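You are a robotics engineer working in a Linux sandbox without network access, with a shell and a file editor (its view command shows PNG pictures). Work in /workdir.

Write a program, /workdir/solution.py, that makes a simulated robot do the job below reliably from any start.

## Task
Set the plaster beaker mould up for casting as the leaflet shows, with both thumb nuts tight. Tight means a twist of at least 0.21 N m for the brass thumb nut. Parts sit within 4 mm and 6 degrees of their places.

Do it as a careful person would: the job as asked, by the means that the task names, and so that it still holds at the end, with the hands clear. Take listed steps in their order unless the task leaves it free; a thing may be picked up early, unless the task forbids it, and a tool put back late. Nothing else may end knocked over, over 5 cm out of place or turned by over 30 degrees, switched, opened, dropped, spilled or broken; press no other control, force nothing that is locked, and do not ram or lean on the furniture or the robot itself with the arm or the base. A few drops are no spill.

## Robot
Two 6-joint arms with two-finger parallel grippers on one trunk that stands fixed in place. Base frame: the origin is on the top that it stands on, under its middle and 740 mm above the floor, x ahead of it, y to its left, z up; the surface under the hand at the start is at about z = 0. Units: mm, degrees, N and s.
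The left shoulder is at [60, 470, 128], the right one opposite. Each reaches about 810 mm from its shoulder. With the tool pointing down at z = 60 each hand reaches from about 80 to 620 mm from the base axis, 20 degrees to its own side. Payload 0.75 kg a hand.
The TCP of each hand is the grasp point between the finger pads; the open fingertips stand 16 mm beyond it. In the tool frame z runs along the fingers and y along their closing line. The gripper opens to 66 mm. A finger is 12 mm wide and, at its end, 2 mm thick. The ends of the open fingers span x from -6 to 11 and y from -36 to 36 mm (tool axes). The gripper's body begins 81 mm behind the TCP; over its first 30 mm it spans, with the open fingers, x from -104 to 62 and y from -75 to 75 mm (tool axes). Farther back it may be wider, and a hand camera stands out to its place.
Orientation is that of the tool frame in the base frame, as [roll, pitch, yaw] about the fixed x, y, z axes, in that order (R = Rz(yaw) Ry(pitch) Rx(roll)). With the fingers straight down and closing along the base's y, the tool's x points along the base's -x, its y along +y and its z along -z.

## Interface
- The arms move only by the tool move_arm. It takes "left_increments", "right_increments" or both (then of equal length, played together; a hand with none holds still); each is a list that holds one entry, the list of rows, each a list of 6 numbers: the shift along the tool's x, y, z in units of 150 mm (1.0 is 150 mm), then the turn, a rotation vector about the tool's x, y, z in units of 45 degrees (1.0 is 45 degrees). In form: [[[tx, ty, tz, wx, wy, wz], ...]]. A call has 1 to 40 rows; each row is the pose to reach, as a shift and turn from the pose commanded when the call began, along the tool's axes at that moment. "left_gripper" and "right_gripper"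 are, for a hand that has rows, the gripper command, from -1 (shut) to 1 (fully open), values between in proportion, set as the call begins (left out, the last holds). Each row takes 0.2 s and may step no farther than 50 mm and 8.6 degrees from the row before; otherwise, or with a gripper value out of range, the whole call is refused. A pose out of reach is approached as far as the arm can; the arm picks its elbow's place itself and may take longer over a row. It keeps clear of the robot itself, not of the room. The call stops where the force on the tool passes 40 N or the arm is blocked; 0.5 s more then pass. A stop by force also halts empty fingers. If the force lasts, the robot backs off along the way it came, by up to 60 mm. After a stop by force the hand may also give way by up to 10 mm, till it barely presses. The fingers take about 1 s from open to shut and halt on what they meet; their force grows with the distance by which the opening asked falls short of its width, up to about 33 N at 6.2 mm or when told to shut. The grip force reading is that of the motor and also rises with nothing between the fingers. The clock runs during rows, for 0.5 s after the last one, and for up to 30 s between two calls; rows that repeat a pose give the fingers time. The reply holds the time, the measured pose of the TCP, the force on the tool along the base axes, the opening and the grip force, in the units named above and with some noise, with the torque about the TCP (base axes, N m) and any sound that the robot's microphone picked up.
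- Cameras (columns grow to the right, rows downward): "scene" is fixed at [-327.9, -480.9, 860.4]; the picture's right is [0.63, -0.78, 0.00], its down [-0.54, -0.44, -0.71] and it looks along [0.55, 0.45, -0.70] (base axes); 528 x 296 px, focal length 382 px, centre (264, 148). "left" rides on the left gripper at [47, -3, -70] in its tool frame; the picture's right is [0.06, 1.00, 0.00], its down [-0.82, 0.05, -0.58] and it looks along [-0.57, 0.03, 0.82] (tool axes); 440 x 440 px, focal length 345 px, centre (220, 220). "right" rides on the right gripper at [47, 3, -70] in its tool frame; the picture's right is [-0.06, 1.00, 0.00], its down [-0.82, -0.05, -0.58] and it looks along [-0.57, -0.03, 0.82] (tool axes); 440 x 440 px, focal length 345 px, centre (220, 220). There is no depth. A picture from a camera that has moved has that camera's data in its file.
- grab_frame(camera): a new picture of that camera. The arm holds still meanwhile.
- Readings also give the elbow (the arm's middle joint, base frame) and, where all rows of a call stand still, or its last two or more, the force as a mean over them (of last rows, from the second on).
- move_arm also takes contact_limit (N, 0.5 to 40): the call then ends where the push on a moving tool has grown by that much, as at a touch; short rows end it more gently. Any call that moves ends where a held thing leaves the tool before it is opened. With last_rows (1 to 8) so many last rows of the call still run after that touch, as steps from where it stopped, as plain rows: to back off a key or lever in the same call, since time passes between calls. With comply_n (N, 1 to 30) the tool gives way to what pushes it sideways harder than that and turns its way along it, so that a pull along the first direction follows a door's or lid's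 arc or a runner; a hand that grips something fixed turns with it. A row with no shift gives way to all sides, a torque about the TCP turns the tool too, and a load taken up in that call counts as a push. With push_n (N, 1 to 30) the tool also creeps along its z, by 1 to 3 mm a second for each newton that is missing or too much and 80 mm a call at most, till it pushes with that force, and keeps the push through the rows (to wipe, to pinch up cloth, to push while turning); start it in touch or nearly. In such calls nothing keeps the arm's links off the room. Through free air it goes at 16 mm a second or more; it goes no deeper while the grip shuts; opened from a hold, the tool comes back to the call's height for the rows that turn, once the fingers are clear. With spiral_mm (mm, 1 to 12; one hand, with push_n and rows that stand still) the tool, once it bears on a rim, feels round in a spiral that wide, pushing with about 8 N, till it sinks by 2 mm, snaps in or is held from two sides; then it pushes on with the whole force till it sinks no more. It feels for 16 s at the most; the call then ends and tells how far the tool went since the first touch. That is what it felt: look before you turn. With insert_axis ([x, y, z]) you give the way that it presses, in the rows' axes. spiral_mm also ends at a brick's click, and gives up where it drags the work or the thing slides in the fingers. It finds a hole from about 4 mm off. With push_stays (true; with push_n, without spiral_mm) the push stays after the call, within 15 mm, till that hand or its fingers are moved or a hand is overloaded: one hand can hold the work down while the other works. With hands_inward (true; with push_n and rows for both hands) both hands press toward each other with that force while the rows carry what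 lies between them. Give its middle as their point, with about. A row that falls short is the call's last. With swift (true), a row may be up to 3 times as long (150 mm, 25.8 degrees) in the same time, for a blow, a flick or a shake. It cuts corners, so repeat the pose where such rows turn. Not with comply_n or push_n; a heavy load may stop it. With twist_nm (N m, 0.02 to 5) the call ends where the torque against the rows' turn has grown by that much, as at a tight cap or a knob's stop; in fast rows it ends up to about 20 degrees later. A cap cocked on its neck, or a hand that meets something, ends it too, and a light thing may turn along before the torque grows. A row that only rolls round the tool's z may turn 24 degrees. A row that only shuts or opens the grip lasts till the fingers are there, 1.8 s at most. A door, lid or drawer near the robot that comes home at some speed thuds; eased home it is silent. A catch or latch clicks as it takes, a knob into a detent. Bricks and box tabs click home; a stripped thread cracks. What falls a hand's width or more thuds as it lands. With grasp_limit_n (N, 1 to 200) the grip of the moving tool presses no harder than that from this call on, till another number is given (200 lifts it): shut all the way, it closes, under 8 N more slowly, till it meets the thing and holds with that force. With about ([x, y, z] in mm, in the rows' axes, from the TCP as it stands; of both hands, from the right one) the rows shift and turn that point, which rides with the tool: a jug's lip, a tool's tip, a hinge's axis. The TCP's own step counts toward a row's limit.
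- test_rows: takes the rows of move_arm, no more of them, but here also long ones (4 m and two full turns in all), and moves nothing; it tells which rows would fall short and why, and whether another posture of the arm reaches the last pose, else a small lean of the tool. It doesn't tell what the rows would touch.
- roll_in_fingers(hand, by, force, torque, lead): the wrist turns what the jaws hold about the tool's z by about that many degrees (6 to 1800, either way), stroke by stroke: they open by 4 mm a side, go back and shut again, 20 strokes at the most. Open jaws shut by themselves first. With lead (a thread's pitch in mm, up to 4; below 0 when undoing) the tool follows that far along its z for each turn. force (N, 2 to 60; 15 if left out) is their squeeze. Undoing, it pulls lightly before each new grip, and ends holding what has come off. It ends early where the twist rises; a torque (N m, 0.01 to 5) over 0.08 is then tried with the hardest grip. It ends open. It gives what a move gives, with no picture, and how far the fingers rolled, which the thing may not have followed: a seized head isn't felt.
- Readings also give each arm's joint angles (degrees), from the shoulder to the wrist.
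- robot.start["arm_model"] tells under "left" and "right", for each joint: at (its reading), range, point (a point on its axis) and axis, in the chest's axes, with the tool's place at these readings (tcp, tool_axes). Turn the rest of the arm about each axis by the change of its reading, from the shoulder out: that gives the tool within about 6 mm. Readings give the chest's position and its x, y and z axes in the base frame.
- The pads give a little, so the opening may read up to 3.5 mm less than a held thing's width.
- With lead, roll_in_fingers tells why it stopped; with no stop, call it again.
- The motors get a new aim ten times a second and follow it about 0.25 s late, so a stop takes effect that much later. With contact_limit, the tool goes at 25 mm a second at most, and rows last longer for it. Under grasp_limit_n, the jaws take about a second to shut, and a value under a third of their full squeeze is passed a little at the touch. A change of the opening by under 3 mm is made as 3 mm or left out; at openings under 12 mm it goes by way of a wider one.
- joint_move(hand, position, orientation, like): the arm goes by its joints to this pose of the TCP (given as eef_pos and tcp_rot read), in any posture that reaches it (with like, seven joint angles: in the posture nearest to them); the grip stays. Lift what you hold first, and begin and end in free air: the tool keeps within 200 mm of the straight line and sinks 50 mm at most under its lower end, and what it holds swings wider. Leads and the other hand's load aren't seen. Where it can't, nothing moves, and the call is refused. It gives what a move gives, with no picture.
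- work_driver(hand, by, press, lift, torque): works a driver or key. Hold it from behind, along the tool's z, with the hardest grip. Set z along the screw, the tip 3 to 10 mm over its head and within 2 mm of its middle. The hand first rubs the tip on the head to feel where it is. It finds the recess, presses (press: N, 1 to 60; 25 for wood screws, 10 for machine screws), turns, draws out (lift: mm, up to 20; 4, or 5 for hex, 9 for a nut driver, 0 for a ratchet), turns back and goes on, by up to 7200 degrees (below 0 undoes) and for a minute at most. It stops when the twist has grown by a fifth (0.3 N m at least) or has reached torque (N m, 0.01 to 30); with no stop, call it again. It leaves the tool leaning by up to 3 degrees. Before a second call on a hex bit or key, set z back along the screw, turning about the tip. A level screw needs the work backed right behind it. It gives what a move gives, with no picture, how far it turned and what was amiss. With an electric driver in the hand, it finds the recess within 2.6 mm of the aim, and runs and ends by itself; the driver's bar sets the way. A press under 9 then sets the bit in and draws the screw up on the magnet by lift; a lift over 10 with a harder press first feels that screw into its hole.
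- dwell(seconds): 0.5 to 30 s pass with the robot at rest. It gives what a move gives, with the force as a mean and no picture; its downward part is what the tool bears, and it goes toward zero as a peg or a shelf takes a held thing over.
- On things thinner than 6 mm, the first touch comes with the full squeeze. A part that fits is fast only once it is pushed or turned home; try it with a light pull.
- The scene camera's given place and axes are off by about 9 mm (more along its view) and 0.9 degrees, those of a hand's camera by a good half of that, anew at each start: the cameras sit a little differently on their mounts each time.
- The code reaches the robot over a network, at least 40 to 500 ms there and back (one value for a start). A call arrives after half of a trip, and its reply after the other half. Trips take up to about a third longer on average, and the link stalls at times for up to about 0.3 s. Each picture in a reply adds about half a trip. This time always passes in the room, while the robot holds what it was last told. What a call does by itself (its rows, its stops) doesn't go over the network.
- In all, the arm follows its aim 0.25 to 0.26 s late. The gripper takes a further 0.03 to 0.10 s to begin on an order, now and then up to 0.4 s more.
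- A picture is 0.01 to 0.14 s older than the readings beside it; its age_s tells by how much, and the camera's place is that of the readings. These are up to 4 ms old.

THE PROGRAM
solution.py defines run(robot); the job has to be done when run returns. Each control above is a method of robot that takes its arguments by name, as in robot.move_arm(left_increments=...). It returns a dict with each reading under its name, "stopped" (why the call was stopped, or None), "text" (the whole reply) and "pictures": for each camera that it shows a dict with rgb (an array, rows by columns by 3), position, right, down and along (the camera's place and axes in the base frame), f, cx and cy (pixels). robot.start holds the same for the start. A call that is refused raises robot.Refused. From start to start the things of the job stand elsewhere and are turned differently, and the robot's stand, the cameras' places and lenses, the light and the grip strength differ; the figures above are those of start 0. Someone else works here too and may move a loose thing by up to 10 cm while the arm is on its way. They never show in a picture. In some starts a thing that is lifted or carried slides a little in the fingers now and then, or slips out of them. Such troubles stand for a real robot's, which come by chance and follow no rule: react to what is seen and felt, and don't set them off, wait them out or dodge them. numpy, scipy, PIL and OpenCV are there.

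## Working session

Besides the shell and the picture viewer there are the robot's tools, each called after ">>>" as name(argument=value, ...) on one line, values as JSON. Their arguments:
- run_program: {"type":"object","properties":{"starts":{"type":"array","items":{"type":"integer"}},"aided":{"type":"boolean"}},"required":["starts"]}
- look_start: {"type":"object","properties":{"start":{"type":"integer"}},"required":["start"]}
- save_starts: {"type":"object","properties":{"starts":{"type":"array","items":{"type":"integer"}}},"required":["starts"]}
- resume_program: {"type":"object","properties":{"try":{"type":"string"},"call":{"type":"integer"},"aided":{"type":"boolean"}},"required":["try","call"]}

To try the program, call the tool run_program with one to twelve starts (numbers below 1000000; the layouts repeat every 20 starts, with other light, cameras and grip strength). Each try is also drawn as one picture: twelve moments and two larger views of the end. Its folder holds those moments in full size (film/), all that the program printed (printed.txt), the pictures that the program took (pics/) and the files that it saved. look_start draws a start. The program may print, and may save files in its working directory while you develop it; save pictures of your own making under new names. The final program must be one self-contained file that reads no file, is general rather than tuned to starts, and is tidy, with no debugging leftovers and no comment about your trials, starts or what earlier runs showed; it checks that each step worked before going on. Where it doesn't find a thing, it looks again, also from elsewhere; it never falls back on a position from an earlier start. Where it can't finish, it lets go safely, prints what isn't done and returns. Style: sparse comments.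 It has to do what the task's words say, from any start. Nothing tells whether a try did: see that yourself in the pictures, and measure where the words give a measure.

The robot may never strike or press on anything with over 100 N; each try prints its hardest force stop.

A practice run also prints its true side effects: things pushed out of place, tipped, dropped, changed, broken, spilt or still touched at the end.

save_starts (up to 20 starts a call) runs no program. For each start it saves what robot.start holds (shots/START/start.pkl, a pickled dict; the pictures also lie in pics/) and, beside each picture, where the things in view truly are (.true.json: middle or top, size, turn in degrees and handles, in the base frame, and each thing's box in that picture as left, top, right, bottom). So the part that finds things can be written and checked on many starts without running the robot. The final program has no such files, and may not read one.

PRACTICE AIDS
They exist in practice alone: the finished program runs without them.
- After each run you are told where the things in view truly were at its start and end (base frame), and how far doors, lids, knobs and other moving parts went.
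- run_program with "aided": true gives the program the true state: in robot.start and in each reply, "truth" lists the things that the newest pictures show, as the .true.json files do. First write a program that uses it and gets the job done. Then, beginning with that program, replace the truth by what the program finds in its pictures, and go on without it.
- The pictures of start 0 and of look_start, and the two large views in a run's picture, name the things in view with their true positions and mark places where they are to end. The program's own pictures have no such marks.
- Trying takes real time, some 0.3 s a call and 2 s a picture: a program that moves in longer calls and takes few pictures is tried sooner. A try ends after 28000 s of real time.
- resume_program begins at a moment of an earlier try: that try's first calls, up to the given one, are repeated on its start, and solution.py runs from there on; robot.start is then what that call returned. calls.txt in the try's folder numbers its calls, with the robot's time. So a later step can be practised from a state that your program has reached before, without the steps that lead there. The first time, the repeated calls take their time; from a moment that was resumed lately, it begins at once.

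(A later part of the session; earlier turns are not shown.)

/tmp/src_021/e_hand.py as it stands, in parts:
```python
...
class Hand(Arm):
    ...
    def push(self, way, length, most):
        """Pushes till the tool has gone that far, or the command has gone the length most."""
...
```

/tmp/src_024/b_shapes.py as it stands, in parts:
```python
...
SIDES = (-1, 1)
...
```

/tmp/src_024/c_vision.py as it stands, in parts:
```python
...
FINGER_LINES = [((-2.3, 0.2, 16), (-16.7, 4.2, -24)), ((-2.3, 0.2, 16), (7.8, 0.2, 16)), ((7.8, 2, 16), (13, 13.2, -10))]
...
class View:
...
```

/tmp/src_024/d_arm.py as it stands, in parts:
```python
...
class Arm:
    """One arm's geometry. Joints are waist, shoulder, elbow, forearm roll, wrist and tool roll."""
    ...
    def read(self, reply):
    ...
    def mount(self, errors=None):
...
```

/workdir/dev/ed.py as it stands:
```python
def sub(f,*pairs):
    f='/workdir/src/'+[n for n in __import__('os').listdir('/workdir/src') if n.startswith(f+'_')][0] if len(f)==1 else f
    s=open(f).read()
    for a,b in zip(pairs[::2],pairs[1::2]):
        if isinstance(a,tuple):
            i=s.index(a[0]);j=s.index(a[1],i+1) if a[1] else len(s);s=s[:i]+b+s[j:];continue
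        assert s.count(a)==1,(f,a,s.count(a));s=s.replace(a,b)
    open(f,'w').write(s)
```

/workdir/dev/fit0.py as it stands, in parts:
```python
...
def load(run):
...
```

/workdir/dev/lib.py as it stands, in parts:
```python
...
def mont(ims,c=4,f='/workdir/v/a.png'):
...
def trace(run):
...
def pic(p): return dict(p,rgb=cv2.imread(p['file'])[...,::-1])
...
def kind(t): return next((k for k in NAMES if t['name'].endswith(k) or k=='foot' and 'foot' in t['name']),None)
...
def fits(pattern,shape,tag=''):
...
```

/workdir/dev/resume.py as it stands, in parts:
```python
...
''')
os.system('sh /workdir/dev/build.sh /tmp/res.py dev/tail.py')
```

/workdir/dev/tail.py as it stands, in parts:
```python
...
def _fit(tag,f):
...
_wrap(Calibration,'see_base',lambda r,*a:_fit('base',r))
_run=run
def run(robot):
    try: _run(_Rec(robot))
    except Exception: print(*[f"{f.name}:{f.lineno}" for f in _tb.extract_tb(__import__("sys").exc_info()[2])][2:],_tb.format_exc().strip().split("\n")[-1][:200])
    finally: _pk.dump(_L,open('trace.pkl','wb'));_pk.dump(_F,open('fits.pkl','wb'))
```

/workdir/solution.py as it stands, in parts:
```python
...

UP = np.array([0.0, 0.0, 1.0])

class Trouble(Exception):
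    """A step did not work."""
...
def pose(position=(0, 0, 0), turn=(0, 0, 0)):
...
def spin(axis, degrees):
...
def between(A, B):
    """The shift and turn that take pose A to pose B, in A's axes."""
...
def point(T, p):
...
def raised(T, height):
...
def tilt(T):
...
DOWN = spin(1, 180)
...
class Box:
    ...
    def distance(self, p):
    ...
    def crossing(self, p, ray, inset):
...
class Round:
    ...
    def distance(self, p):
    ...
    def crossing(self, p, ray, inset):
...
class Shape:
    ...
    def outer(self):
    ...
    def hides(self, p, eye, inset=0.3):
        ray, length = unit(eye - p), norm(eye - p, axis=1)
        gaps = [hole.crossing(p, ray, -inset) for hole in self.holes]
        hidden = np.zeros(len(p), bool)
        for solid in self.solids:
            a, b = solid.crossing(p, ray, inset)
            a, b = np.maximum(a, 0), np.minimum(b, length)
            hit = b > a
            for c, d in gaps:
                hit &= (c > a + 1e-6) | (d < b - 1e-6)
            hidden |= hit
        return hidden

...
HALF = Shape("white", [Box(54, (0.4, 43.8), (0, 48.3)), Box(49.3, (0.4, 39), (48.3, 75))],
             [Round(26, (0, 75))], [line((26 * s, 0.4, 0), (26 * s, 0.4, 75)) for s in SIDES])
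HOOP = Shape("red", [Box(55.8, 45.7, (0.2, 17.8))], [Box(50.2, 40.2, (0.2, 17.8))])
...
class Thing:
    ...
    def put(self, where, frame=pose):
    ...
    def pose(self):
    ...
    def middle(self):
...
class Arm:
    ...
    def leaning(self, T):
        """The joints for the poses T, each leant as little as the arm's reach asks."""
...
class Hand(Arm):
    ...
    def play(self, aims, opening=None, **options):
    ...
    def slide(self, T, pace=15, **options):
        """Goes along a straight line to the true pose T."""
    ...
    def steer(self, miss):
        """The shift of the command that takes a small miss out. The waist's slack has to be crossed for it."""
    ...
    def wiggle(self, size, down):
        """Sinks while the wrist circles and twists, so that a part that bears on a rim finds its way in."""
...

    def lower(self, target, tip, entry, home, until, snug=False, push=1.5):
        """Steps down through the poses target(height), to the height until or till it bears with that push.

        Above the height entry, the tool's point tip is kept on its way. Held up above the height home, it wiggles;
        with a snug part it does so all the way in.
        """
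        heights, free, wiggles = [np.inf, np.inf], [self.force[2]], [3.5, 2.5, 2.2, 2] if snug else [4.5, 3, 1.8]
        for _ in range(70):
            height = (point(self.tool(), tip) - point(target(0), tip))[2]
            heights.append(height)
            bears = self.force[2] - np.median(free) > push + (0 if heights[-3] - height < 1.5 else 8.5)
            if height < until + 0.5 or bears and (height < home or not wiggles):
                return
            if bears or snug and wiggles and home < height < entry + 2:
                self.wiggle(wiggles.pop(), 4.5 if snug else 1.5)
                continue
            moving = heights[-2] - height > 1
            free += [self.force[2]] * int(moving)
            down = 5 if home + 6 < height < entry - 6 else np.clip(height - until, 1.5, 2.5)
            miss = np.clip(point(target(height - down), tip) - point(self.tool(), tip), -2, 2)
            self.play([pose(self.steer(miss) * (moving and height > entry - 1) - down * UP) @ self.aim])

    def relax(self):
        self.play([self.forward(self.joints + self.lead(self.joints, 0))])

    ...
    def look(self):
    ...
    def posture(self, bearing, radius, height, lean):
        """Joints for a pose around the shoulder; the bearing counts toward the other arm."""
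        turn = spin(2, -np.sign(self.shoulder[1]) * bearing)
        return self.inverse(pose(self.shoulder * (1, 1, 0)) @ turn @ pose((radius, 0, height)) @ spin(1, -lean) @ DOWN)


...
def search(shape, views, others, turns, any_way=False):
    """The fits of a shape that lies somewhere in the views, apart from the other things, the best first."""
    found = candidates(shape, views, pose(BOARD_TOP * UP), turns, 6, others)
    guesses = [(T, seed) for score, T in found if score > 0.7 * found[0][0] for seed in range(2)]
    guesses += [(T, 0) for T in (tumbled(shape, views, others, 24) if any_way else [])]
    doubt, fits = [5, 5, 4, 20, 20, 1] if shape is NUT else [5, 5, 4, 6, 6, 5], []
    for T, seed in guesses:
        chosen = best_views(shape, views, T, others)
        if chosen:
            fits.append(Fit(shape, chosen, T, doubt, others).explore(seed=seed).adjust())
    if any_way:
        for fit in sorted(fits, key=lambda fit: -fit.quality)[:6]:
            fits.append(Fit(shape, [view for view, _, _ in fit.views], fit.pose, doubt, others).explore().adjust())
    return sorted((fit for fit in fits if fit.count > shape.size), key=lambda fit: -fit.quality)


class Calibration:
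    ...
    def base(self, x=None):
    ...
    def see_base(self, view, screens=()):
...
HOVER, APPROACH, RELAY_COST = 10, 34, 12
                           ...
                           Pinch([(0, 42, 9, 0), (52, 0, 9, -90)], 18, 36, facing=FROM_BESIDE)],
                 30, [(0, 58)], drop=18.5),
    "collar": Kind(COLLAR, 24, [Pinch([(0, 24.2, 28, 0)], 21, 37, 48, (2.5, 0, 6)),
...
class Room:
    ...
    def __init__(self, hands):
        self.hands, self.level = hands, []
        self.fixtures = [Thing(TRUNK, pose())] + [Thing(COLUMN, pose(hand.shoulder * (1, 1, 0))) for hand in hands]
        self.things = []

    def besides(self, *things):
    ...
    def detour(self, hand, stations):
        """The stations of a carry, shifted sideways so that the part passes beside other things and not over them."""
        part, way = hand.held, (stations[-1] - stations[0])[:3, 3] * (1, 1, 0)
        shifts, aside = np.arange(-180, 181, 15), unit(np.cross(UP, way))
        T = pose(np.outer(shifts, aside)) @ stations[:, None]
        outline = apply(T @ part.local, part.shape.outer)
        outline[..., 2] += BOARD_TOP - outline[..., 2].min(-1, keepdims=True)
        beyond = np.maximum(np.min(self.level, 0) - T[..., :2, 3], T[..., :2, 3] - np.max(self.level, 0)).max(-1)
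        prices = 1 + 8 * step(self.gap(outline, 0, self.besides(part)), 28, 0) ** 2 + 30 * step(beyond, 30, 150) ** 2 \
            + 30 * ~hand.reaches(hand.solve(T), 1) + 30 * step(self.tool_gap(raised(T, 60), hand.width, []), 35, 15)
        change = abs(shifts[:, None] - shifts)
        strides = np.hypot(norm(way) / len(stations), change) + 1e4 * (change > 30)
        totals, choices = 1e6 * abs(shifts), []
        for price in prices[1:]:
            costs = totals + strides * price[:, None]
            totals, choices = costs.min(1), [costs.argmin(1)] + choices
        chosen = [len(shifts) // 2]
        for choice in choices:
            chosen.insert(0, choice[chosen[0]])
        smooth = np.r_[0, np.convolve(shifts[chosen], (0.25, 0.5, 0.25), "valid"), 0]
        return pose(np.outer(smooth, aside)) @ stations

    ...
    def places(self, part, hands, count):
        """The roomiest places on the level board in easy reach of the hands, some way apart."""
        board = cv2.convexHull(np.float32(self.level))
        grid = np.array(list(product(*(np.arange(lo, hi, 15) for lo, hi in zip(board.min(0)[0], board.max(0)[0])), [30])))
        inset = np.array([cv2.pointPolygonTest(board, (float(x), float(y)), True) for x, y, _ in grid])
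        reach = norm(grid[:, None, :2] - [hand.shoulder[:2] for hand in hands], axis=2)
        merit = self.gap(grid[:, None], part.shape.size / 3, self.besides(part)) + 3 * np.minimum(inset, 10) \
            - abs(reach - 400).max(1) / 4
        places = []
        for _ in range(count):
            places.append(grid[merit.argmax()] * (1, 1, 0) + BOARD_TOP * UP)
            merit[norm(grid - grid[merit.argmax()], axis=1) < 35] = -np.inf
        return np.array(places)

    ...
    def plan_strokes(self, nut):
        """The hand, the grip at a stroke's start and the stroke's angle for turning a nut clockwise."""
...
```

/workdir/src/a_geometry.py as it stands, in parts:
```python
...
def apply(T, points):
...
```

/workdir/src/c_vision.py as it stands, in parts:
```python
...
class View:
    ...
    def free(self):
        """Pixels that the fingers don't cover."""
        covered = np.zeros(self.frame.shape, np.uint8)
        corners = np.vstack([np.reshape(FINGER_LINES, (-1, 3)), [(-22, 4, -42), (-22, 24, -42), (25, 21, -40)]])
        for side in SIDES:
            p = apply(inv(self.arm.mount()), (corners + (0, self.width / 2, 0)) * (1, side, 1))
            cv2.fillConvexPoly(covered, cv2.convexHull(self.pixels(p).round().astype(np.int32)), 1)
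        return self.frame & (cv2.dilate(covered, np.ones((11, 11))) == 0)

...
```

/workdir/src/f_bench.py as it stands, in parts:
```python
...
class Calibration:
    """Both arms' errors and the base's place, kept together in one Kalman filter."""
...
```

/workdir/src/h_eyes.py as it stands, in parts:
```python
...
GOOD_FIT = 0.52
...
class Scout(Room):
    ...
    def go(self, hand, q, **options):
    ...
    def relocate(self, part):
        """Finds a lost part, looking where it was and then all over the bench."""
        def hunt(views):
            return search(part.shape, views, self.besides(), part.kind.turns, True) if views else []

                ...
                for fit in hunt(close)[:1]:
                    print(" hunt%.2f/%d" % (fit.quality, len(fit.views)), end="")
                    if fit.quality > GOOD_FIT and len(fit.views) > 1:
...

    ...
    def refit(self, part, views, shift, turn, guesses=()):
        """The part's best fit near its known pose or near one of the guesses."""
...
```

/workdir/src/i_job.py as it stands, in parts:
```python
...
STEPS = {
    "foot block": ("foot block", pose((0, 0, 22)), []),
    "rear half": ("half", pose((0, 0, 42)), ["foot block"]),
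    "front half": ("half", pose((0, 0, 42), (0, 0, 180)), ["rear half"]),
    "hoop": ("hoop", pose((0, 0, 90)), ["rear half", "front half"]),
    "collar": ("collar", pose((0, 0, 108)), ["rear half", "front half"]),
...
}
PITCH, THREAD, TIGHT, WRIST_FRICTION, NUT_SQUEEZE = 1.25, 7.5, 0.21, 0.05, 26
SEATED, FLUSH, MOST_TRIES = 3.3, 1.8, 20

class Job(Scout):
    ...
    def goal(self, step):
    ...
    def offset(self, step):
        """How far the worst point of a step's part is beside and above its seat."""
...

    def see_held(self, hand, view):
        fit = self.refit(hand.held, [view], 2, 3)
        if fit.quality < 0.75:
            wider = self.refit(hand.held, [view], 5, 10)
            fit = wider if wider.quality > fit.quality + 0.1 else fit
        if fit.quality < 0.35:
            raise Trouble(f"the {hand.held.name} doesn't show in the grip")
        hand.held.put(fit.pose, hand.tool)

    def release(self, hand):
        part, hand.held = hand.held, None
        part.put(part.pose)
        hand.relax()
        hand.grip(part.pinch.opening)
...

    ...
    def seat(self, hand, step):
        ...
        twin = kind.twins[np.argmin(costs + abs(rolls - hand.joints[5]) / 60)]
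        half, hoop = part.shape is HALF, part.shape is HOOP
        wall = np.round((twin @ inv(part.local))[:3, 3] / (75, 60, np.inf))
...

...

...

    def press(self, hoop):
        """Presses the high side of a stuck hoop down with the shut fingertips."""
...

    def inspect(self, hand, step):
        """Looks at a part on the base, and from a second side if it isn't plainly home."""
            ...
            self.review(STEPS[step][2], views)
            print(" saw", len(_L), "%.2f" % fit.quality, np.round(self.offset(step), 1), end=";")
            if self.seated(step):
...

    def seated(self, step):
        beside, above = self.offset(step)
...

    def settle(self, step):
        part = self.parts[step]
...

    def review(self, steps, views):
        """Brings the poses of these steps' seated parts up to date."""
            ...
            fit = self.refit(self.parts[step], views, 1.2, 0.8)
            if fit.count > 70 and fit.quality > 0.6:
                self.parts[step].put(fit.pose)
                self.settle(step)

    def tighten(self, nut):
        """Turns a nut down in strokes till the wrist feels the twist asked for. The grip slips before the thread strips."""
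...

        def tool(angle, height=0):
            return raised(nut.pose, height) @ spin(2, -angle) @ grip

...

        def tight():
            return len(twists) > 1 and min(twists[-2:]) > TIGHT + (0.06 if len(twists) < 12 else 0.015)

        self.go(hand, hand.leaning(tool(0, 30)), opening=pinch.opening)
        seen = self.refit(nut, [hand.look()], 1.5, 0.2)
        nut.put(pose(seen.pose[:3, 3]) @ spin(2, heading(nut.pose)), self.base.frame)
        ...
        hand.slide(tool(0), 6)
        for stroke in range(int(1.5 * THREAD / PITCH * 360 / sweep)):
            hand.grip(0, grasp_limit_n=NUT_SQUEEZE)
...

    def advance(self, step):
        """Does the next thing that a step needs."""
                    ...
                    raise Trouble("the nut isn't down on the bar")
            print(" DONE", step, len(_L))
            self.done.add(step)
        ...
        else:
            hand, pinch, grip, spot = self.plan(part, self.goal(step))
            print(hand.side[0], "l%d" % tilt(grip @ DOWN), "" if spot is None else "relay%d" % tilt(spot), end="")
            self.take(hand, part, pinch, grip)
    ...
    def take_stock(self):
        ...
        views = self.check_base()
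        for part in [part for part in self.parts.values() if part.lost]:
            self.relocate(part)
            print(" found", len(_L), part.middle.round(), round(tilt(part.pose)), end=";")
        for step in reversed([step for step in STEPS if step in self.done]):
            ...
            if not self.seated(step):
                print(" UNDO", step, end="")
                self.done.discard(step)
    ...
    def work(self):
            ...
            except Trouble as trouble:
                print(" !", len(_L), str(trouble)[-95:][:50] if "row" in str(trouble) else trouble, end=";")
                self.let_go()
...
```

View /workdir/v/a.png

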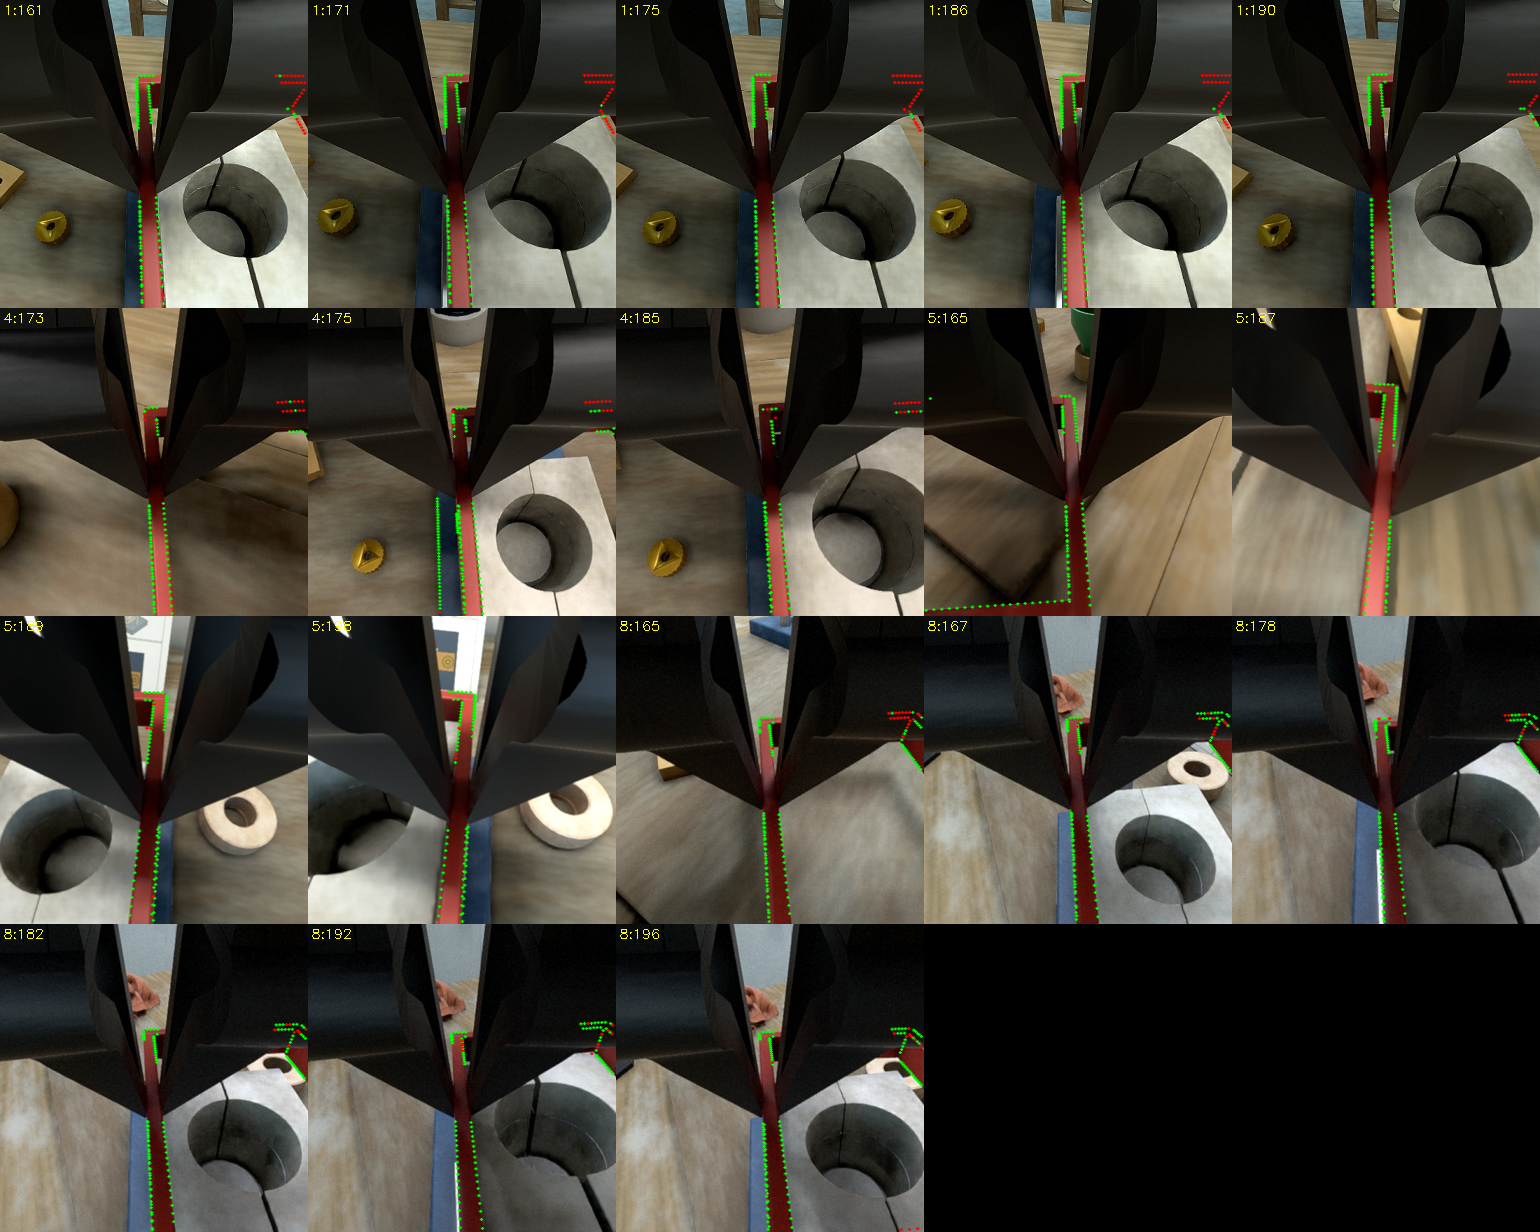

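```bash
cd /workdir; python3 - <<'EOF'
exec(open('dev/ed.py').read())
sub('c',('''        corners = np.vstack([np.reshape(FINGER''','''            p = apply(inv(self.arm.mount())'''),'''        finger = np.vstack([np.reshape(FINGER_LINES, (-1, 3)), [(-22, 4, -42), (-22, 24, -42), (25, 21, -40)]])
        carriage = np.array(list(product((-22, 24), (10, 45), [-42])))
        for side, corners in product(SIDES, (finger, carriage)):
''')
EOF
python3 dev/show.py '025_start[18]' 160 196 -s HOOP -t see_held -l | cut -c1-260; cat > /tmp/v.py <<'EOF'
exec(open('/workdir/dev/lib.py').read())
I=[]
for run,ns in (('025_start1',(161,148,113,469)),('025_start5',(189,90,612,335))):
    L=trace(run);F=[f for f in pickle.load(open(f'runs/{run}/fits.pkl','rb')) if f['shape']]
    arms={h:Arm(h,L[0][2]) for h in('left','right')};C=Calibration(list(arms.values()));C.x[:]=F[-1]['cal']
    for n in ns:
        while L[n][0]!='grab_frame':n-=1
        h=L[n][1]['camera'];arms[h].read(L[n-1][2]);v=View(arms[h],pic(L[n][2]['pictures'][h]));im=np.uint8(255*(v.rgb[...,::-1]/255)**.5).copy()
        im[cv2.Canny(np.uint8(v.free)*255,50,100)>0]=(0,0,255);I.append(cv2.resize(im[::-1,::-1],(330,330),interpolation=cv2.INTER_AREA))
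mont(I,4)
EOF
python3 /tmp/v.py
```

```text
161 seat  HOOP 75/75/132 [-1.4  0.1  0.7  0.3  1.  -0.2] HALF 0/0/0 [0. 0. 0. 0. 0. 0.] HALF 0/0/0 [0. 0. 0. 0. 0. 0.]
171 seat  HOOP 75/75/131 [-0.1  0.   0.6  0.2  0.1  0.1]
175 seat  HOOP 75/75/129 [-0.6  0.1  0.6  0.2  0.4 -0.1] HALF 0/0/0 [0. 0. 0. 0. 0. 0.] HALF 0/0/0 [0. 0. 0. 0. 0. 0.]
186 seat  HOOP 76/76/128 [-0.6 -0.1  0.5 -0.2 -0.2 -0.1]
190 seat  HOOP 79/79/124 [-1.5  0.1  1.2 -0.2 -0.2  0. ] HALF 0/0/0 [0. 0. 0. 0. 0. 0.] HALF 0/0/0 [0. 0. 0. 0. 0. 0.]
165 take  HOOP 80/80/129 [-0.3  0.1  1.1  0.3  0.1  0.1]
167 seat  HOOP 83/83/125 [-0.8  0.1  0.3  0.1 -0.1 -0.1] HALF 0/0/0 [0. 0. 0. 0. 0. 0.] HALF 0/0/0 [0. 0. 0. 0. 0. 0.]
178 seat  HOOP 84/84/125 [-0.1  0.1  0.1  0.3  1.2 -0.2]
182 seat  HOOP 84/84/123 [-0.8 -0.2  0.3 -0.4  1.4  0.1] HALF 0/0/0 [0. 0. 0. 0. 0. 0.] HALF 0/0/0 [0. 0. 0. 0. 0. 0.]
192 seat  HOOP 80/80/105 [-0.2 -0.6  1.  -2.2  1.6 -0. ]
196 seat  HOOP 83/83/127 [ 1.3  0.9 -1.5  3.   1.3  0.2] HALF 0/0/0 [0. 0. 0. 0. 0. 0.] HALF 0/0/0 [0. 0. 0. 0. 0. 0.]
```

View /workdir/v/a.png

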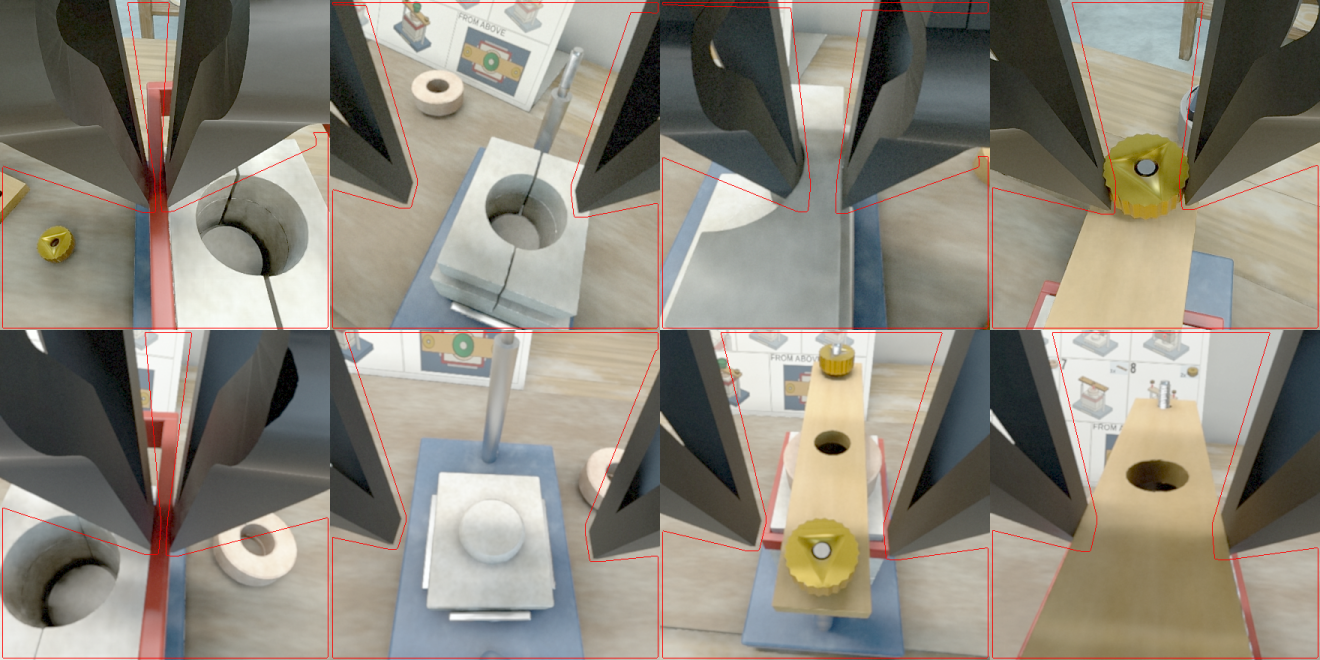

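```bash
cd /workdir; cat dev/build.sh; python3 - <<'EOF'
exec(open('dev/ed.py').read())
import re
sub('b','''gaps = [hole.crossing(p, ray, -inset) for hole in self.holes]''','''gaps = [hole.crossing(p * FLAT + self.middle * UP, ray * FLAT, -inset) for hole in self.holes]''')
sub('a','UP = np.array([0.0, 0.0, 1.0])','UP, FLAT = np.array([0.0, 0.0, 1.0]), np.array([1.0, 1.0, 0.0])')
sub('g','[:3, 3] * (1, 1, 0)','[:3, 3] * FLAT','hand.shoulder * (1, 1, 0)','hand.shoulder * FLAT','()] * (1, 1, 0)','()] * FLAT','30, [(0, 58)], drop=18.5','37, [(0, 58)], drop=21')
sub('e','self.shoulder * (1, 1, 0)','self.shoulder * FLAT',('    def lower(','    def relax('),'''    def lower(self, target, tip, entry, home, until, wiggles=(1.8, 3, 4.5), push=1.5, stride=2.5):
        """Steps down through the poses target(height), to the height until or till it bears with that push.

        Above the height entry, the tool's point tip is kept on its way. Held up above the height home, it wiggles.
        """
        heights, free, wiggles = [np.inf, np.inf], [self.force[2]], list(wiggles)
        for _ in range(70):
            height = (point(self.tool(), tip) - point(target(0), tip))[2]
            heights.append(height)
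            bears = self.force[2] - np.median(free) > push + (0 if heights[-3] - height < 0.6 * stride else 8.5)
            if height < until + 0.5 or bears and (height < home or not wiggles):
                return
            if bears:
                self.wiggle(wiggles.pop(0), 1)
                continue
            moving = heights[-2] - height > 0.4 * stride
            free += [self.force[2]] * int(moving)
            down = 2 * stride if home + 6 < height < entry - 6 else np.clip(height - until, 1.5, stride)
            miss = np.clip(point(target(height - down), tip) - point(self.tool(), tip), -2, 2)
            self.play([pose(self.steer(miss) * (moving and height > entry - 1) - down * UP) @ self.aim])

''')
sub('i',('    def see_held(','    def release('),'''    def see_held(self, hand, view):
        """Brings the held part's place in the grip up to date, with as little change as the view asks."""
        fit = self.refit(hand.held, [view], 0.5, 0.8)
        for shift, turn, gain in ((2, 3, 0.05), (5, 10, 0.1)):
            if fit.quality < 1 - 2.5 * gain:
                wider = self.refit(hand.held, [view], shift, turn)
                fit = wider if wider.quality > fit.quality + gain else fit
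        _log("held %.2f" % fit.quality, fit.doubt[0, 0] ** .5, fit.x.round(1), fit=fit)
        if fit.quality < 0.35:
            raise Trouble(f"the {hand.held.name} doesn't show in the grip")
        hand.held.put(fit.pose, hand.tool)

''',
('''        half, hoop = part.shape is HALF''','    def press('),'''        slant, heights, asides, way, manner = pose(), [0], [0], np.zeros(3), {"entry": kind.entry}
        if part.shape is HALF:
            slant, heights, asides, way = spin(0, -1.2), (4, 13, 25, 40), (-1, 2.5, 2.5, 9), np.array([0, 1, 0])
            manner = {"entry": 3}
        elif part.shape is HOOP:
            way = -np.round((twin @ inv(part.local))[:3, 3] / (75, 60, np.inf))
            wall = pose(-way * HOOP.holes[0].hi)
            slant, heights, asides = wall @ pose(turn=5.5 * np.cross(UP, way)) @ inv(wall), (30, 32.5), (-0.3, 1.7)
            manner = {"entry": 27, "wiggles": [2], "stride": 1.6, "push": 3}

        def tool(height):
            lift = pose(way * np.interp(height, heights, asides) + height * UP)
            return self.goal(step) @ pose(groping) @ lift @ slant @ twin @ inv(part.local)

        along = np.cross(UP, way) * (part.shape is HOOP)
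        for attempt, groping in enumerate(np.outer((0, 0, 1, -1), along)):
            if not attempt:
                self.go(hand, hand.leaning(tool(kind.entry + HOVER + (18 if part.shape is HALF else 12))))
            self.see_seating(hand, step)
            hand.slide(tool(kind.entry + HOVER), 8)
            hand.lower(tool, part.local[:3, 3], home=kind.drop + SEATED, until=kind.drop or -10, **manner)
            self.see_seating(hand, step)
            _log("low", np.round(self.offset(step), 1), between(self.goal(step), part.pose @ inv(twin)).round(1))
            if self.offset(step)[1] < kind.drop + (4 if kind.drop else 5.5):
                self.presses = 0
                return self.release(hand)
            hand.relax()
            hand.wiggle(1.5, -6)
            hand.slide(tool(kind.entry + HOVER + 6), 6)
        raise Trouble(f"the {part.name} doesn't go home")

    def see_seating(self, hand, step):
        view = hand.look()
        self.see_held(hand, view)
        self.calibration.see_base(view, self.besides(self.base))
        self.review(STEPS[step][2], [view])

''',
('    def seated(','    def settle('),'''    def bulge(self):
        """How much wider or longer than a closed pair the halves stand at their top."""
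        top = HALF.solids[1].hi
        corners = np.vstack([apply(inv(self.goal("hoop")) @ self.parts[step].pose, top * [(-1, 1, 1), (1, 1, 1)])
                             for step in STEPS["hoop"][2]])
        return (np.ptp(corners, axis=0) - 2 * top)[:2].max()

    def seated(self, step):
        flush = step != "front half" or self.bulge() < FLUSH + 0.15 * self.tries[step]
        return not self.parts[step].lost and max(self.offset(step)) < SEATED and flush

''',
'SEATED, FLUSH, MOST_TRIES = 3.3, 1.8, 20','SEATED, FLUSH, MOST_TRIES = 3.3, 1.1, 24',
'''            if fit.count > 70 and fit.quality > 0.6:
''','''            _log("review", step, "%.2f" % fit.quality, fit.count, fit.x.round(1))
            if fit.count > 50 and fit.quality > GOOD_FIT:
''',
', WRIST_FRICTION, NUT_SQUEEZE = 1.25, 7.5, 0.21, 0.05, 26',', WRIST_FRICTION = 1.25, 7.5, 0.21, 0.06',
('    def tighten(','        def tool(angle'),'''    def tighten(self, step):
        """Turns a nut down in strokes, by small steps near the bar, till the wrist feels more than the twist asked for."""
        nut = self.parts[step]
        hand, grip, sweep = self.plan_strokes(nut)
        pinch, twists = nut.kind.pinches[0], [0, 0]

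''',
('        def tight():','        self.go(hand, hand.leaning(tool(0, 30))'),'''        def tight():
            second, first = sorted(twists)[-2:]
            return first > TIGHT + 0.13 or (first + second) / 2 > TIGHT + max(0.02, 0.08 - 0.004 * len(twists))

''',
('        for stroke in range(int(1.5','    def advance('),'''        for _ in range(int(1.5 * THREAD / PITCH * 360 / sweep) + 4):
            hand.grip(0, grasp_limit_n=nut.kind.squeeze)
            angle, strained = 0, 0
            while angle < sweep and strained < 5 and pinch.width - 3 < hand.width < pinch.width + 3 and not tight():
                stride = 4 if strained else 45 if self.offset(step)[1] + THREAD > 2.8 and len(twists) < 3 else 8
                angle = turn(angle, min(sweep, angle + stride))
                twist = hand.torque[2] - WRIST_FRICTION
                strained = strained + 1 if twist > 0.1 or strained > 1 else 0
                twists += [twist] * (strained > 0)
            hand.relax()
            hand.grip(pinch.opening)
            nut.put(raised(nut.pose, -PITCH * angle / 360), self.base.frame)
            _log("stroke", hand.side, round(tilt(grip @ DOWN)), angle, nut.local[2, 3].round(1), (100 * np.array(twists[2:])).round().astype(int), loud=tight())
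            if tight():
                return hand
            if angle < sweep and not strained or len(twists) > 30:
                break
            turn(angle, 0)
        raise Trouble("the nut doesn't come tight")

''',
'''        for part in [part for part in self.parts.values() if part.lost]:
            self.relocate(part)
''','''        for step, part in self.parts.items():
            if part.lost and self.offset(step)[0] < 10:
                self.inspect(views[-1].arm, step)
        for part in [part for part in self.parts.values() if part.lost]:
            self.relocate(part)
''')
sub('f','''    return sorted((fit for fit in fits if fit.count > shape.size), key''','''    fits = [fit for fit in fits if all((other.shape.distance(apply(inv(other.pose) @ fit.pose, shape.inner)) < 0).mean() < 0.3
                                       for other in others)]
    return sorted((fit for fit in fits if fit.count > shape.size), key''')
for f in ('src/h_eyes.py','src/i_job.py'):
    s=open(f).read()
    s=s.replace('print(" !", len(_L), str(trouble)[-95:][:50] if "row" in str(trouble) else trouble, end=";")','_log("!", str(trouble)[17:70] if "in row" in str(trouble) else trouble, loud=1)')
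    s=s.replace('print(" saw", len(_L), "%.2f" % fit.quality, np.round(self.offset(step), 1), end=";")','_log("saw %.2f" % fit.quality, np.round(self.offset(step), 1), "bulge %.1f" % self.bulge() if step in ("front half", "hoop") else "")')
    s=s.replace('print(" DONE", step, len(_L))','_log("DONE", step)').replace('print(" UNDO", step, end="")','_log("UNDO", step, loud=1)')
    s=s.replace('print(" found", len(_L), part.middle.round(), round(tilt(part.pose)), end=";")','_log("found", part.middle.round().astype(int), round(tilt(part.pose)), loud=1)')
    s=s.replace('print(hand.side[0], "l%d" % tilt(grip @ DOWN), "" if spot is None else "relay%d" % tilt(spot), end="")','_log("plan", hand.side, "lean %d" % tilt(part.pose @ grip @ DOWN), "" if spot is None else "relay %d" % tilt(spot))')
    s=s.replace('print(" hunt%.2f/%d" % (fit.quality, len(fit.views)), end="")','_log("hunt %.2f/%d" % (fit.quality, len(fit.views)), fit=fit)')
    open(f,'w').write(s)
sub('dev/tail.py',"_run=run\n",'''_T=[];_S=Counter()
def _log(*a,loud=0,fit=None):
    t=' '.join(map(str,a));_T.append('%d %s'%(len(_L)-1,t));_S[t.split()[0]]+=1
    if fit:_fit(t.split()[0],fit)
    if t.startswith('DONE'):print('%s@%d p%d l%d s%d|'%(t[5:9],len(_L),_S['plan'],_S['low'],_S['saw']),end='');_S.clear()
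    if loud:print('<%d %s>'%(len(_L)-1,t),end='')
_run=run
''',"    finally: ","    finally: open('log.txt','w').write('\\n'.join(_T)+'\\n');")
EOF
cat > dev/build.sh <<'EOF'
cd /workdir; if [ $# -gt 0 ]; then cat src/*.py "$@" > solution.py; else cat src/*.py | grep -v '^ *_log(' > solution.py; fi; python3 -m py_compile solution.py
EOF
grep -n "print(" src/*.py; sh dev/build.sh dev/tail.py
```

```text
cd /workdir; cat src/*.py "$@" > solution.py; python3 -m py_compile solution.py
src/i_job.py:350:            print(f"Stopped: {trouble}.")
src/i_job.py:351:    print(f"Not done: {', '.join(job.pending())}." if job.pending() else "The mould is set up.")
```

>>> run_program(starts=[2,3,8,9,12,13], aided=true)

```text
start 2: the program ran to its end; ended at 954 s after 575 calls; force stops 0; side effects: none; picture: runs/026_start2/film.png
truly, at the start (base frame, mm): mould clamp base middle [312.0, 119.0, 101.0], turned 90.0 degrees; plaster foot block middle [460.0, 365.0, 29.0], turned -90.0 degrees; plaster mould half middle [365.0, 331.0, 50.0], turned 107.0 degrees; plaster mould half middle [273.0, 333.0, 50.0], turned 101.0 degrees; mould hoop middle [485.0, -268.0, 21.0], turned 154.0 degrees; plaster pouring collar middle [445.0, 201.0, 28.0], turned 176.0 degrees; wooden clamp bar middle [173.0, -194.0, 14.0], turned 127.0 degrees; slip funnel middle [511.0, -21.0, 39.0], turned -100.0 degrees; brass thumb nut middle [352.0, -68.0, 21.0], turned 7.0 degrees; brass thumb nut middle [330.0, -236.0, 21.0], turned -174.0 degrees; wooden funnel ring middle [465.0, -100.0, 24.0], turned -90.0 degrees; mould board middle [375.0, 75.0, 6.0], turned -90.0 degrees; mould leaflet middle [640.0, 345.0, 133.0], turned -90.0 degrees
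truly, at the end (base frame, mm): mould clamp base middle [312.0, 119.0, 101.0], turned 90.0 degrees; plaster foot block middle [312.0, 118.0, 50.0], turned -90.0 degrees; plaster mould half middle [290.0, 118.0, 91.0], turned 90.0 degrees; plaster mould half middle [334.0, 117.0, 91.0], turned -90.0 degrees; mould hoop middle [312.0, 117.0, 113.0], turned -90.0 degrees; plaster pouring collar middle [311.0, 118.0, 137.0], turned 157.0 degrees; wooden clamp bar middle [312.0, 118.0, 159.0], turned 90.0 degrees; slip funnel middle [511.0, -21.0, 39.0], turned -100.0 degrees; brass thumb nut middle [312.0, 207.0, 181.0], turned 23.0 degrees; brass thumb nut middle [330.0, -236.0, 21.0], turned -174.0 degrees; mould board middle [375.0, 75.0, 6.0], turned -90.0 degrees; mould leaflet middle [640.0, 345.0, 133.0], turned -90.0 degrees; orange t-shirt middle [359.0, 621.0, 35.0], its own corners (two of the hem, then the upper outer ends) [[279.0, 626.0, 2.0], [356.0, 645.0, 2.0], [376.0, 521.0, 1.0], [299.0, 693.0, 3.0]], the middle of its top edge [452.0, 569.0, 2.0], 18% lying open
<59 !  (left hand): the held thing left the tool; the comma>foot@101 p2 l1 s3|rear@130 p1 l1 s1|<134 ! the half isn't where it was><148 found [370 328  50] 0>fron@181 p2 l1 s1|<308 ! the hoop doesn't go home><335 found [ 443 -241   22] 0>hoop@476 p2 l5 s11|coll@506 p1 l1 s1|bar@545 p1 l1 s1|work:1775 advance:1706 tighten:1659 KeyError: <<run_path>.Part object at 0x7ffaceb53350>

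start 3: the program ran to its end; ended at 765 s after 446 calls; force stops 0; side effects: none; picture: runs/026_start3/film.png
truly, at the start (base frame, mm): mould clamp base middle [345.0, -37.0, 101.0], turned -170.0 degrees; plaster foot block middle [456.0, 325.0, 29.0], turned -94.0 degrees; plaster mould half middle [362.0, 330.0, 50.0], turned -93.0 degrees; plaster mould half middle [206.0, 327.0, 48.0], turned 171.0 degrees; mould hoop middle [494.0, -333.0, 21.0], turned -114.0 degrees; plaster pouring collar middle [462.0, 159.0, 28.0], turned 95.0 degrees; wooden clamp bar middle [280.0, -305.0, 18.0], turned 93.0 degrees; slip funnel middle [465.0, -200.0, 43.0], turned -90.0 degrees; brass thumb nut middle [377.0, -219.0, 21.0], turned -103.0 degrees; brass thumb nut middle [381.0, -347.0, 21.0], turned 115.0 degrees; mould board middle [375.0, -25.0, 6.0], turned -90.0 degrees; wooden funnel ring middle [465.0, -200.0, 24.0], turned -90.0 degrees; mould leaflet middle [640.0, 245.0, 133.0], turned -90.0 degrees
truly, at the end (base frame, mm): mould clamp base middle [345.0, -37.0, 101.0], turned -170.0 degrees; plaster foot block middle [346.0, -37.0, 50.0], turned 10.0 degrees; plaster mould half middle [342.0, -15.0, 91.0], turned 10.0 degrees; plaster mould half middle [349.0, -59.0, 91.0], turned -170.0 degrees; mould hoop middle [346.0, -37.0, 112.0], turned -170.0 degrees; plaster pouring collar middle [347.0, -37.0, 137.0], turned 161.0 degrees; wooden clamp bar middle [346.0, -38.0, 159.0], turned 10.0 degrees; slip funnel middle [465.0, -200.0, 43.0], turned -90.0 degrees; brass thumb nut middle [377.0, -219.0, 21.0], turned -103.0 degrees; brass thumb nut middle [258.0, -52.0, 181.0], turned 153.0 degrees; orange t-shirt middle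 [359.0, 521.0, 35.0], its own corners (two of the hem, then the upper outer ends) [[279.0, 526.0, 2.0], [356.0, 545.0, 2.0], [376.0, 421.0, 1.0], [299.0, 593.0, 3.0]], the middle of its top edge [452.0, 469.0, 2.0], 18% lying open; mould board middle [375.0, -25.0, 6.0], turned -90.0 degrees; wooden funnel ring middle [465.0, -200.0, 24.0], turned -90.0 degrees
<57 ! (left hand): the held thing left the tool; the comman><77 found [458 268  29] 0>foot@107 p2 l1 s1|rear@158 p2 l1 s1|fron@191 p1 l1 s1|hoop@341 p1 l1 s11|coll@374 p1 l1 s1|bar@415 p1 l1 s1|work:1775 advance:1706 tighten:1659 KeyError: <<run_path>.Part object at 0x7f004a93f350>

start 8: the program ran to its end; ended at 641 s after 379 calls; force stops 0; side effects: none; picture: runs/026_start8/film.png
truly, at the start (base frame, mm): mould clamp base middle [321.0, 50.0, 101.0], turned -112.0 degrees; plaster foot block middle [467.0, 331.0, 29.0], turned 88.0 degrees; plaster mould half middle [358.0, 283.0, 50.0], turned 99.0 degrees; plaster mould half middle [225.0, 286.0, 50.0], turned 84.0 degrees; mould hoop middle [495.0, -313.0, 21.0], turned 127.0 degrees; plaster pouring collar middle [475.0, 150.0, 28.0], turned -90.0 degrees; wooden clamp bar middle [304.0, -260.0, 18.0], turned -35.0 degrees; slip funnel middle [498.0, -51.0, 39.0], turned 76.0 degrees; brass thumb nut middle [502.0, 66.0, 21.0], turned -118.0 degrees; brass thumb nut middle [392.0, -405.0, 13.0], turned 57.0 degrees; mould board middle [375.0, -25.0, 6.0], turned -90.0 degrees; wooden funnel ring middle [465.0, -200.0, 24.0], turned -90.0 degrees; mould leaflet middle [641.0, 237.0, 133.0], turned -90.0 degrees
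truly, at the end (base frame, mm): mould clamp base middle [321.0, 50.0, 101.0], turned -112.0 degrees; plaster foot block middle [322.0, 49.0, 50.0], turned 68.0 degrees; plaster mould half middle [301.0, 57.0, 91.0], turned 68.0 degrees; plaster mould half middle [342.0, 41.0, 91.0], turned -112.0 degrees; mould hoop middle [322.0, 49.0, 113.0], turned 68.0 degrees; plaster pouring collar middle [321.0, 49.0, 137.0], turned -111.0 degrees; wooden clamp bar middle [321.0, 49.0, 159.0], turned 68.0 degrees; slip funnel middle [498.0, -51.0, 39.0], turned 76.0 degrees; brass thumb nut middle [288.0, -32.0, 181.0], turned -134.0 degrees; brass thumb nut middle [392.0, -405.0, 13.0], turned 56.0 degrees; mould board middle [375.0, -25.0, 6.0], turned -90.0 degrees; wooden funnel ring middle [465.0, -200.0, 24.0], turned -90.0 degrees
foot@94 p1 l2 s1|rear@125 p1 l1 s1|fron@156 p1 l1 s1|hoop@278 p1 l1 s9|coll@309 p1 l1 s1|bar@346 p1 l1 s1|work:1775 advance:1706 tighten:1659 KeyError: <<run_path>.Part object at 0x7f234ad43350>

start 9: the program ran to its end; ended at 576 s after 354 calls; force stops 0; side effects: none; picture: runs/026_start9/film.png
truly, at the start (base frame, mm): mould clamp base middle [375.0, 75.0, 101.0], turned -90.0 degrees; plaster foot block middle [460.0, 365.0, 29.0], turned -90.0 degrees; plaster mould half middle [352.0, 365.0, 50.0], turned -90.0 degrees; plaster mould half middle [254.0, 317.0, 50.0], turned 78.0 degrees; mould hoop middle [519.0, -240.0, 21.0], turned 20.0 degrees; plaster pouring collar middle [514.0, -17.0, 28.0], turned 79.0 degrees; wooden clamp bar middle [230.0, -181.0, 18.0], turned -117.0 degrees; slip funnel middle [465.0, -100.0, 43.0], turned -90.0 degrees; brass thumb nut middle [517.0, 65.0, 21.0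], turned -156.0 degrees; brass thumb nut middle [341.0, -288.0, 21.0], turned -101.0 degrees; wooden funnel ring middle [465.0, -100.0, 24.0], turned -90.0 degrees; mould board middle [375.0, 75.0, 6.0], turned -90.0 degrees; mould leaflet middle [640.0, 345.0, 133.0], turned -90.0 degrees
truly, at the end (base frame, mm): mould clamp base middle [375.0, 75.0, 101.0], turned -90.0 degrees; plaster foot block middle [376.0, 74.0, 50.0], turned -90.0 degrees; plaster mould half middle [397.0, 73.0, 91.0], turned -90.0 degrees; plaster mould half middle [353.0, 73.0, 91.0], turned 90.0 degrees; mould hoop middle [375.0, 73.0, 112.0], turned 90.0 degrees; plaster pouring collar middle [375.0, 73.0, 137.0], turned 73.0 degrees; wooden clamp bar middle [375.0, 74.0, 159.0], turned -90.0 degrees; slip funnel middle [465.0, -100.0, 43.0], turned -90.0 degrees; brass thumb nut middle [375.0, -13.0, 181.0], turned -142.0 degrees; brass thumb nut middle [341.0, -288.0, 21.0], turned -101.0 degrees; mould board middle [375.0, 75.0, 6.0], turned -90.0 degrees; wooden funnel ring middle [465.0, -100.0, 24.0], turned -90.0 degrees
foot@94 p1 l2 s1|rear@123 p1 l1 s1|fron@154 p1 l1 s1|hoop@258 p1 l1 s9|coll@288 p1 l1 s1|bar@324 p1 l1 s1|work:1775 advance:1706 tighten:1659 KeyError: <<run_path>.Part object at 0x7fb09f6ff350>

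start 12: the program ran to its end; ended at 1302 s after 827 calls; force stops 0; side effects: none; picture: runs/026_start12/film.png
truly, at the start (base frame, mm): mould clamp base middle [266.0, -14.0, 101.0], turned 73.0 degrees; plaster foot block middle [425.0, 327.0, 29.0], turned -178.0 degrees; plaster mould half middle [302.0, 315.0, 50.0], turned -90.0 degrees; plaster mould half middle [171.0, 316.0, 50.0], turned -102.0 degrees; mould hoop middle [401.0, -305.0, 21.0], turned -19.0 degrees; plaster pouring collar middle [390.0, 191.0, 28.0], turned -94.0 degrees; wooden clamp bar middle [122.0, -215.0, 15.0], turned 22.0 degrees; slip funnel middle [415.0, -150.0, 43.0], turned -90.0 degrees; brass thumb nut middle [403.0, 21.0, 21.0], turned 3.0 degrees; brass thumb nut middle [264.0, -226.0, 21.0], turned 108.0 degrees; mould board middle [325.0, 25.0, 6.0], turned -90.0 degrees; wooden funnel ring middle [415.0, -150.0, 24.0], turned -90.0 degrees; mould leaflet middle [590.0, 295.0, 133.0], turned -90.0 degrees
truly, at the end (base frame, mm): mould clamp base middle [266.0, -14.0, 101.0], turned 73.0 degrees; plaster foot block middle [266.0, -15.0, 50.0], turned -108.0 degrees; plaster mould half middle [287.0, -21.0, 91.0], turned -106.0 degrees; plaster mould half middle [245.0, -9.0, 91.0], turned 74.0 degrees; mould hoop middle [266.0, -15.0, 111.0], turned -106.0 degrees; plaster pouring collar middle [266.0, -14.0, 137.0], turned -145.0 degrees; wooden clamp bar middle [266.0, -15.0, 159.0], turned 73.0 degrees; slip funnel middle [415.0, -150.0, 43.0], turned -90.0 degrees; brass thumb nut middle [403.0, 21.0, 21.0], turned 3.0 degrees; brass thumb nut middle [292.0, 70.0, 181.0], turned 141.0 degrees; mould board middle [325.0,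 25.0, 6.0], turned -90.0 degrees; orange t-shirt middle [309.0, 571.0, 35.0], its own corners (two of the hem, then the upper outer ends) [[229.0, 576.0, 2.0], [306.0, 595.0, 2.0], [326.0, 471.0, 1.0], [249.0, 643.0, 3.0]], the middle of its top edge [402.0, 519.0, 2.0], 18% lying open; wooden funnel ring middle [415.0, -150.0, 24.0], turned -90.0 degrees; mould leaflet middle [590.0, 295.0, 133.0], turned -90.0 degrees
foot@77 p1 l1 s1|<87 !  (left hand): the held thing left the tool; the comma><107 found [205 230  51] 0>rear@139 p2 l1 s1|fron@170 p1 l1 s1|<275 ! the hoop doesn't go home><299 found [ 380 -264   21] 0><533 ! the hoop doesn't go home><560 found [351 304  22] 0><560 UNDO front half><560 UNDO rear half>rear@561 p3 l12 s2|fron@591 p1 l1 s1|hoop@725 p1 l1 s11|coll@755 p1 l1 s1|bar@796 p1 l1 s1|work:1775 advance:1706 tighten:1659 KeyError: <<run_path>.Part object at 0x7f149fb77350>

start 13: the program ran to its end; ended at 717 s after 460 calls; force stops 0; side effects: none; picture: runs/026_start13/film.png
truly, at the start (base frame, mm): mould clamp base middle [296.0, 4.0, 101.0], turned -1.0 degrees; plaster foot block middle [400.0, 312.0, 29.0], turned -90.0 degrees; plaster mould half middle [305.0, 356.0, 50.0], turned 81.0 degrees; plaster mould half middle [164.0, 268.0, 50.0], turned 168.0 degrees; mould hoop middle [455.0, -333.0, 18.0], turned -165.0 degrees; plaster pouring collar middle [315.0, 177.0, 28.0], turned -145.0 degrees; wooden clamp bar middle [137.0, -213.0, 15.0], turned 118.0 degrees; slip funnel middle [407.0, -153.0, 43.0], turned -90.0 degrees; brass thumb nut middle [276.0, -102.0, 21.0], turned -107.0 degrees; brass thumb nut middle [328.0, -292.0, 21.0], turned -91.0 degrees; wooden funnel ring middle [407.0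, -153.0, 24.0], turned -90.0 degrees; mould board middle [316.0, 22.0, 6.0], turned -90.0 degrees; mould leaflet middle [599.0, 320.0, 133.0], turned -90.0 degrees
truly, at the end (base frame, mm): mould clamp base middle [296.0, 3.0, 101.0], turned -1.0 degrees; plaster foot block middle [297.0, 3.0, 50.0], turned 178.0 degrees; plaster mould half middle [297.0, -18.0, 91.0], turned 179.0 degrees; plaster mould half middle [298.0, 26.0, 91.0], turned -2.0 degrees; mould hoop middle [298.0, 4.0, 112.0], turned -1.0 degrees; plaster pouring collar middle [297.0, 5.0, 137.0], turned -162.0 degrees; wooden clamp bar middle [296.0, 2.0, 159.0], turned -1.0 degrees; slip funnel middle [407.0, -153.0, 43.0], turned -90.0 degrees; brass thumb nut middle [276.0, -102.0, 21.0], turned -107.0 degrees; brass thumb nut middle [384.0, 1.0, 181.0], turned 155.0 degrees; orange t-shirt middle [309.0, 571.0, 35.0], its own corners (two of the hem, then the upper outer ends) [[229.0, 576.0, 2.0], [306.0, 595.0, 2.0], [326.0, 471.0, 1.0], [249.0, 643.0, 3.0]], the middle of its top edge [402.0, 519.0, 2.0], 18% lying open; mould board middle [316.0, 21.0, 6.0], turned -90.0 degrees; wooden funnel ring middle [407.0, -153.0, 24.0], turned -90.0 degrees; mould leaflet middle [599.0, 320.0, 133.0], turned -90.0 degrees
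foot@75 p1 l1 s1|rear@105 p1 l1 s1|fron@165 p2 l2 s3|hoop@357 p1 l2 s13|coll@386 p1 l1 s1|bar@429 p1 l1 s1|work:1775 advance:1706 tighten:1659 KeyError: <<run_path>.Part object at 0x7f5ac4aff350>
```

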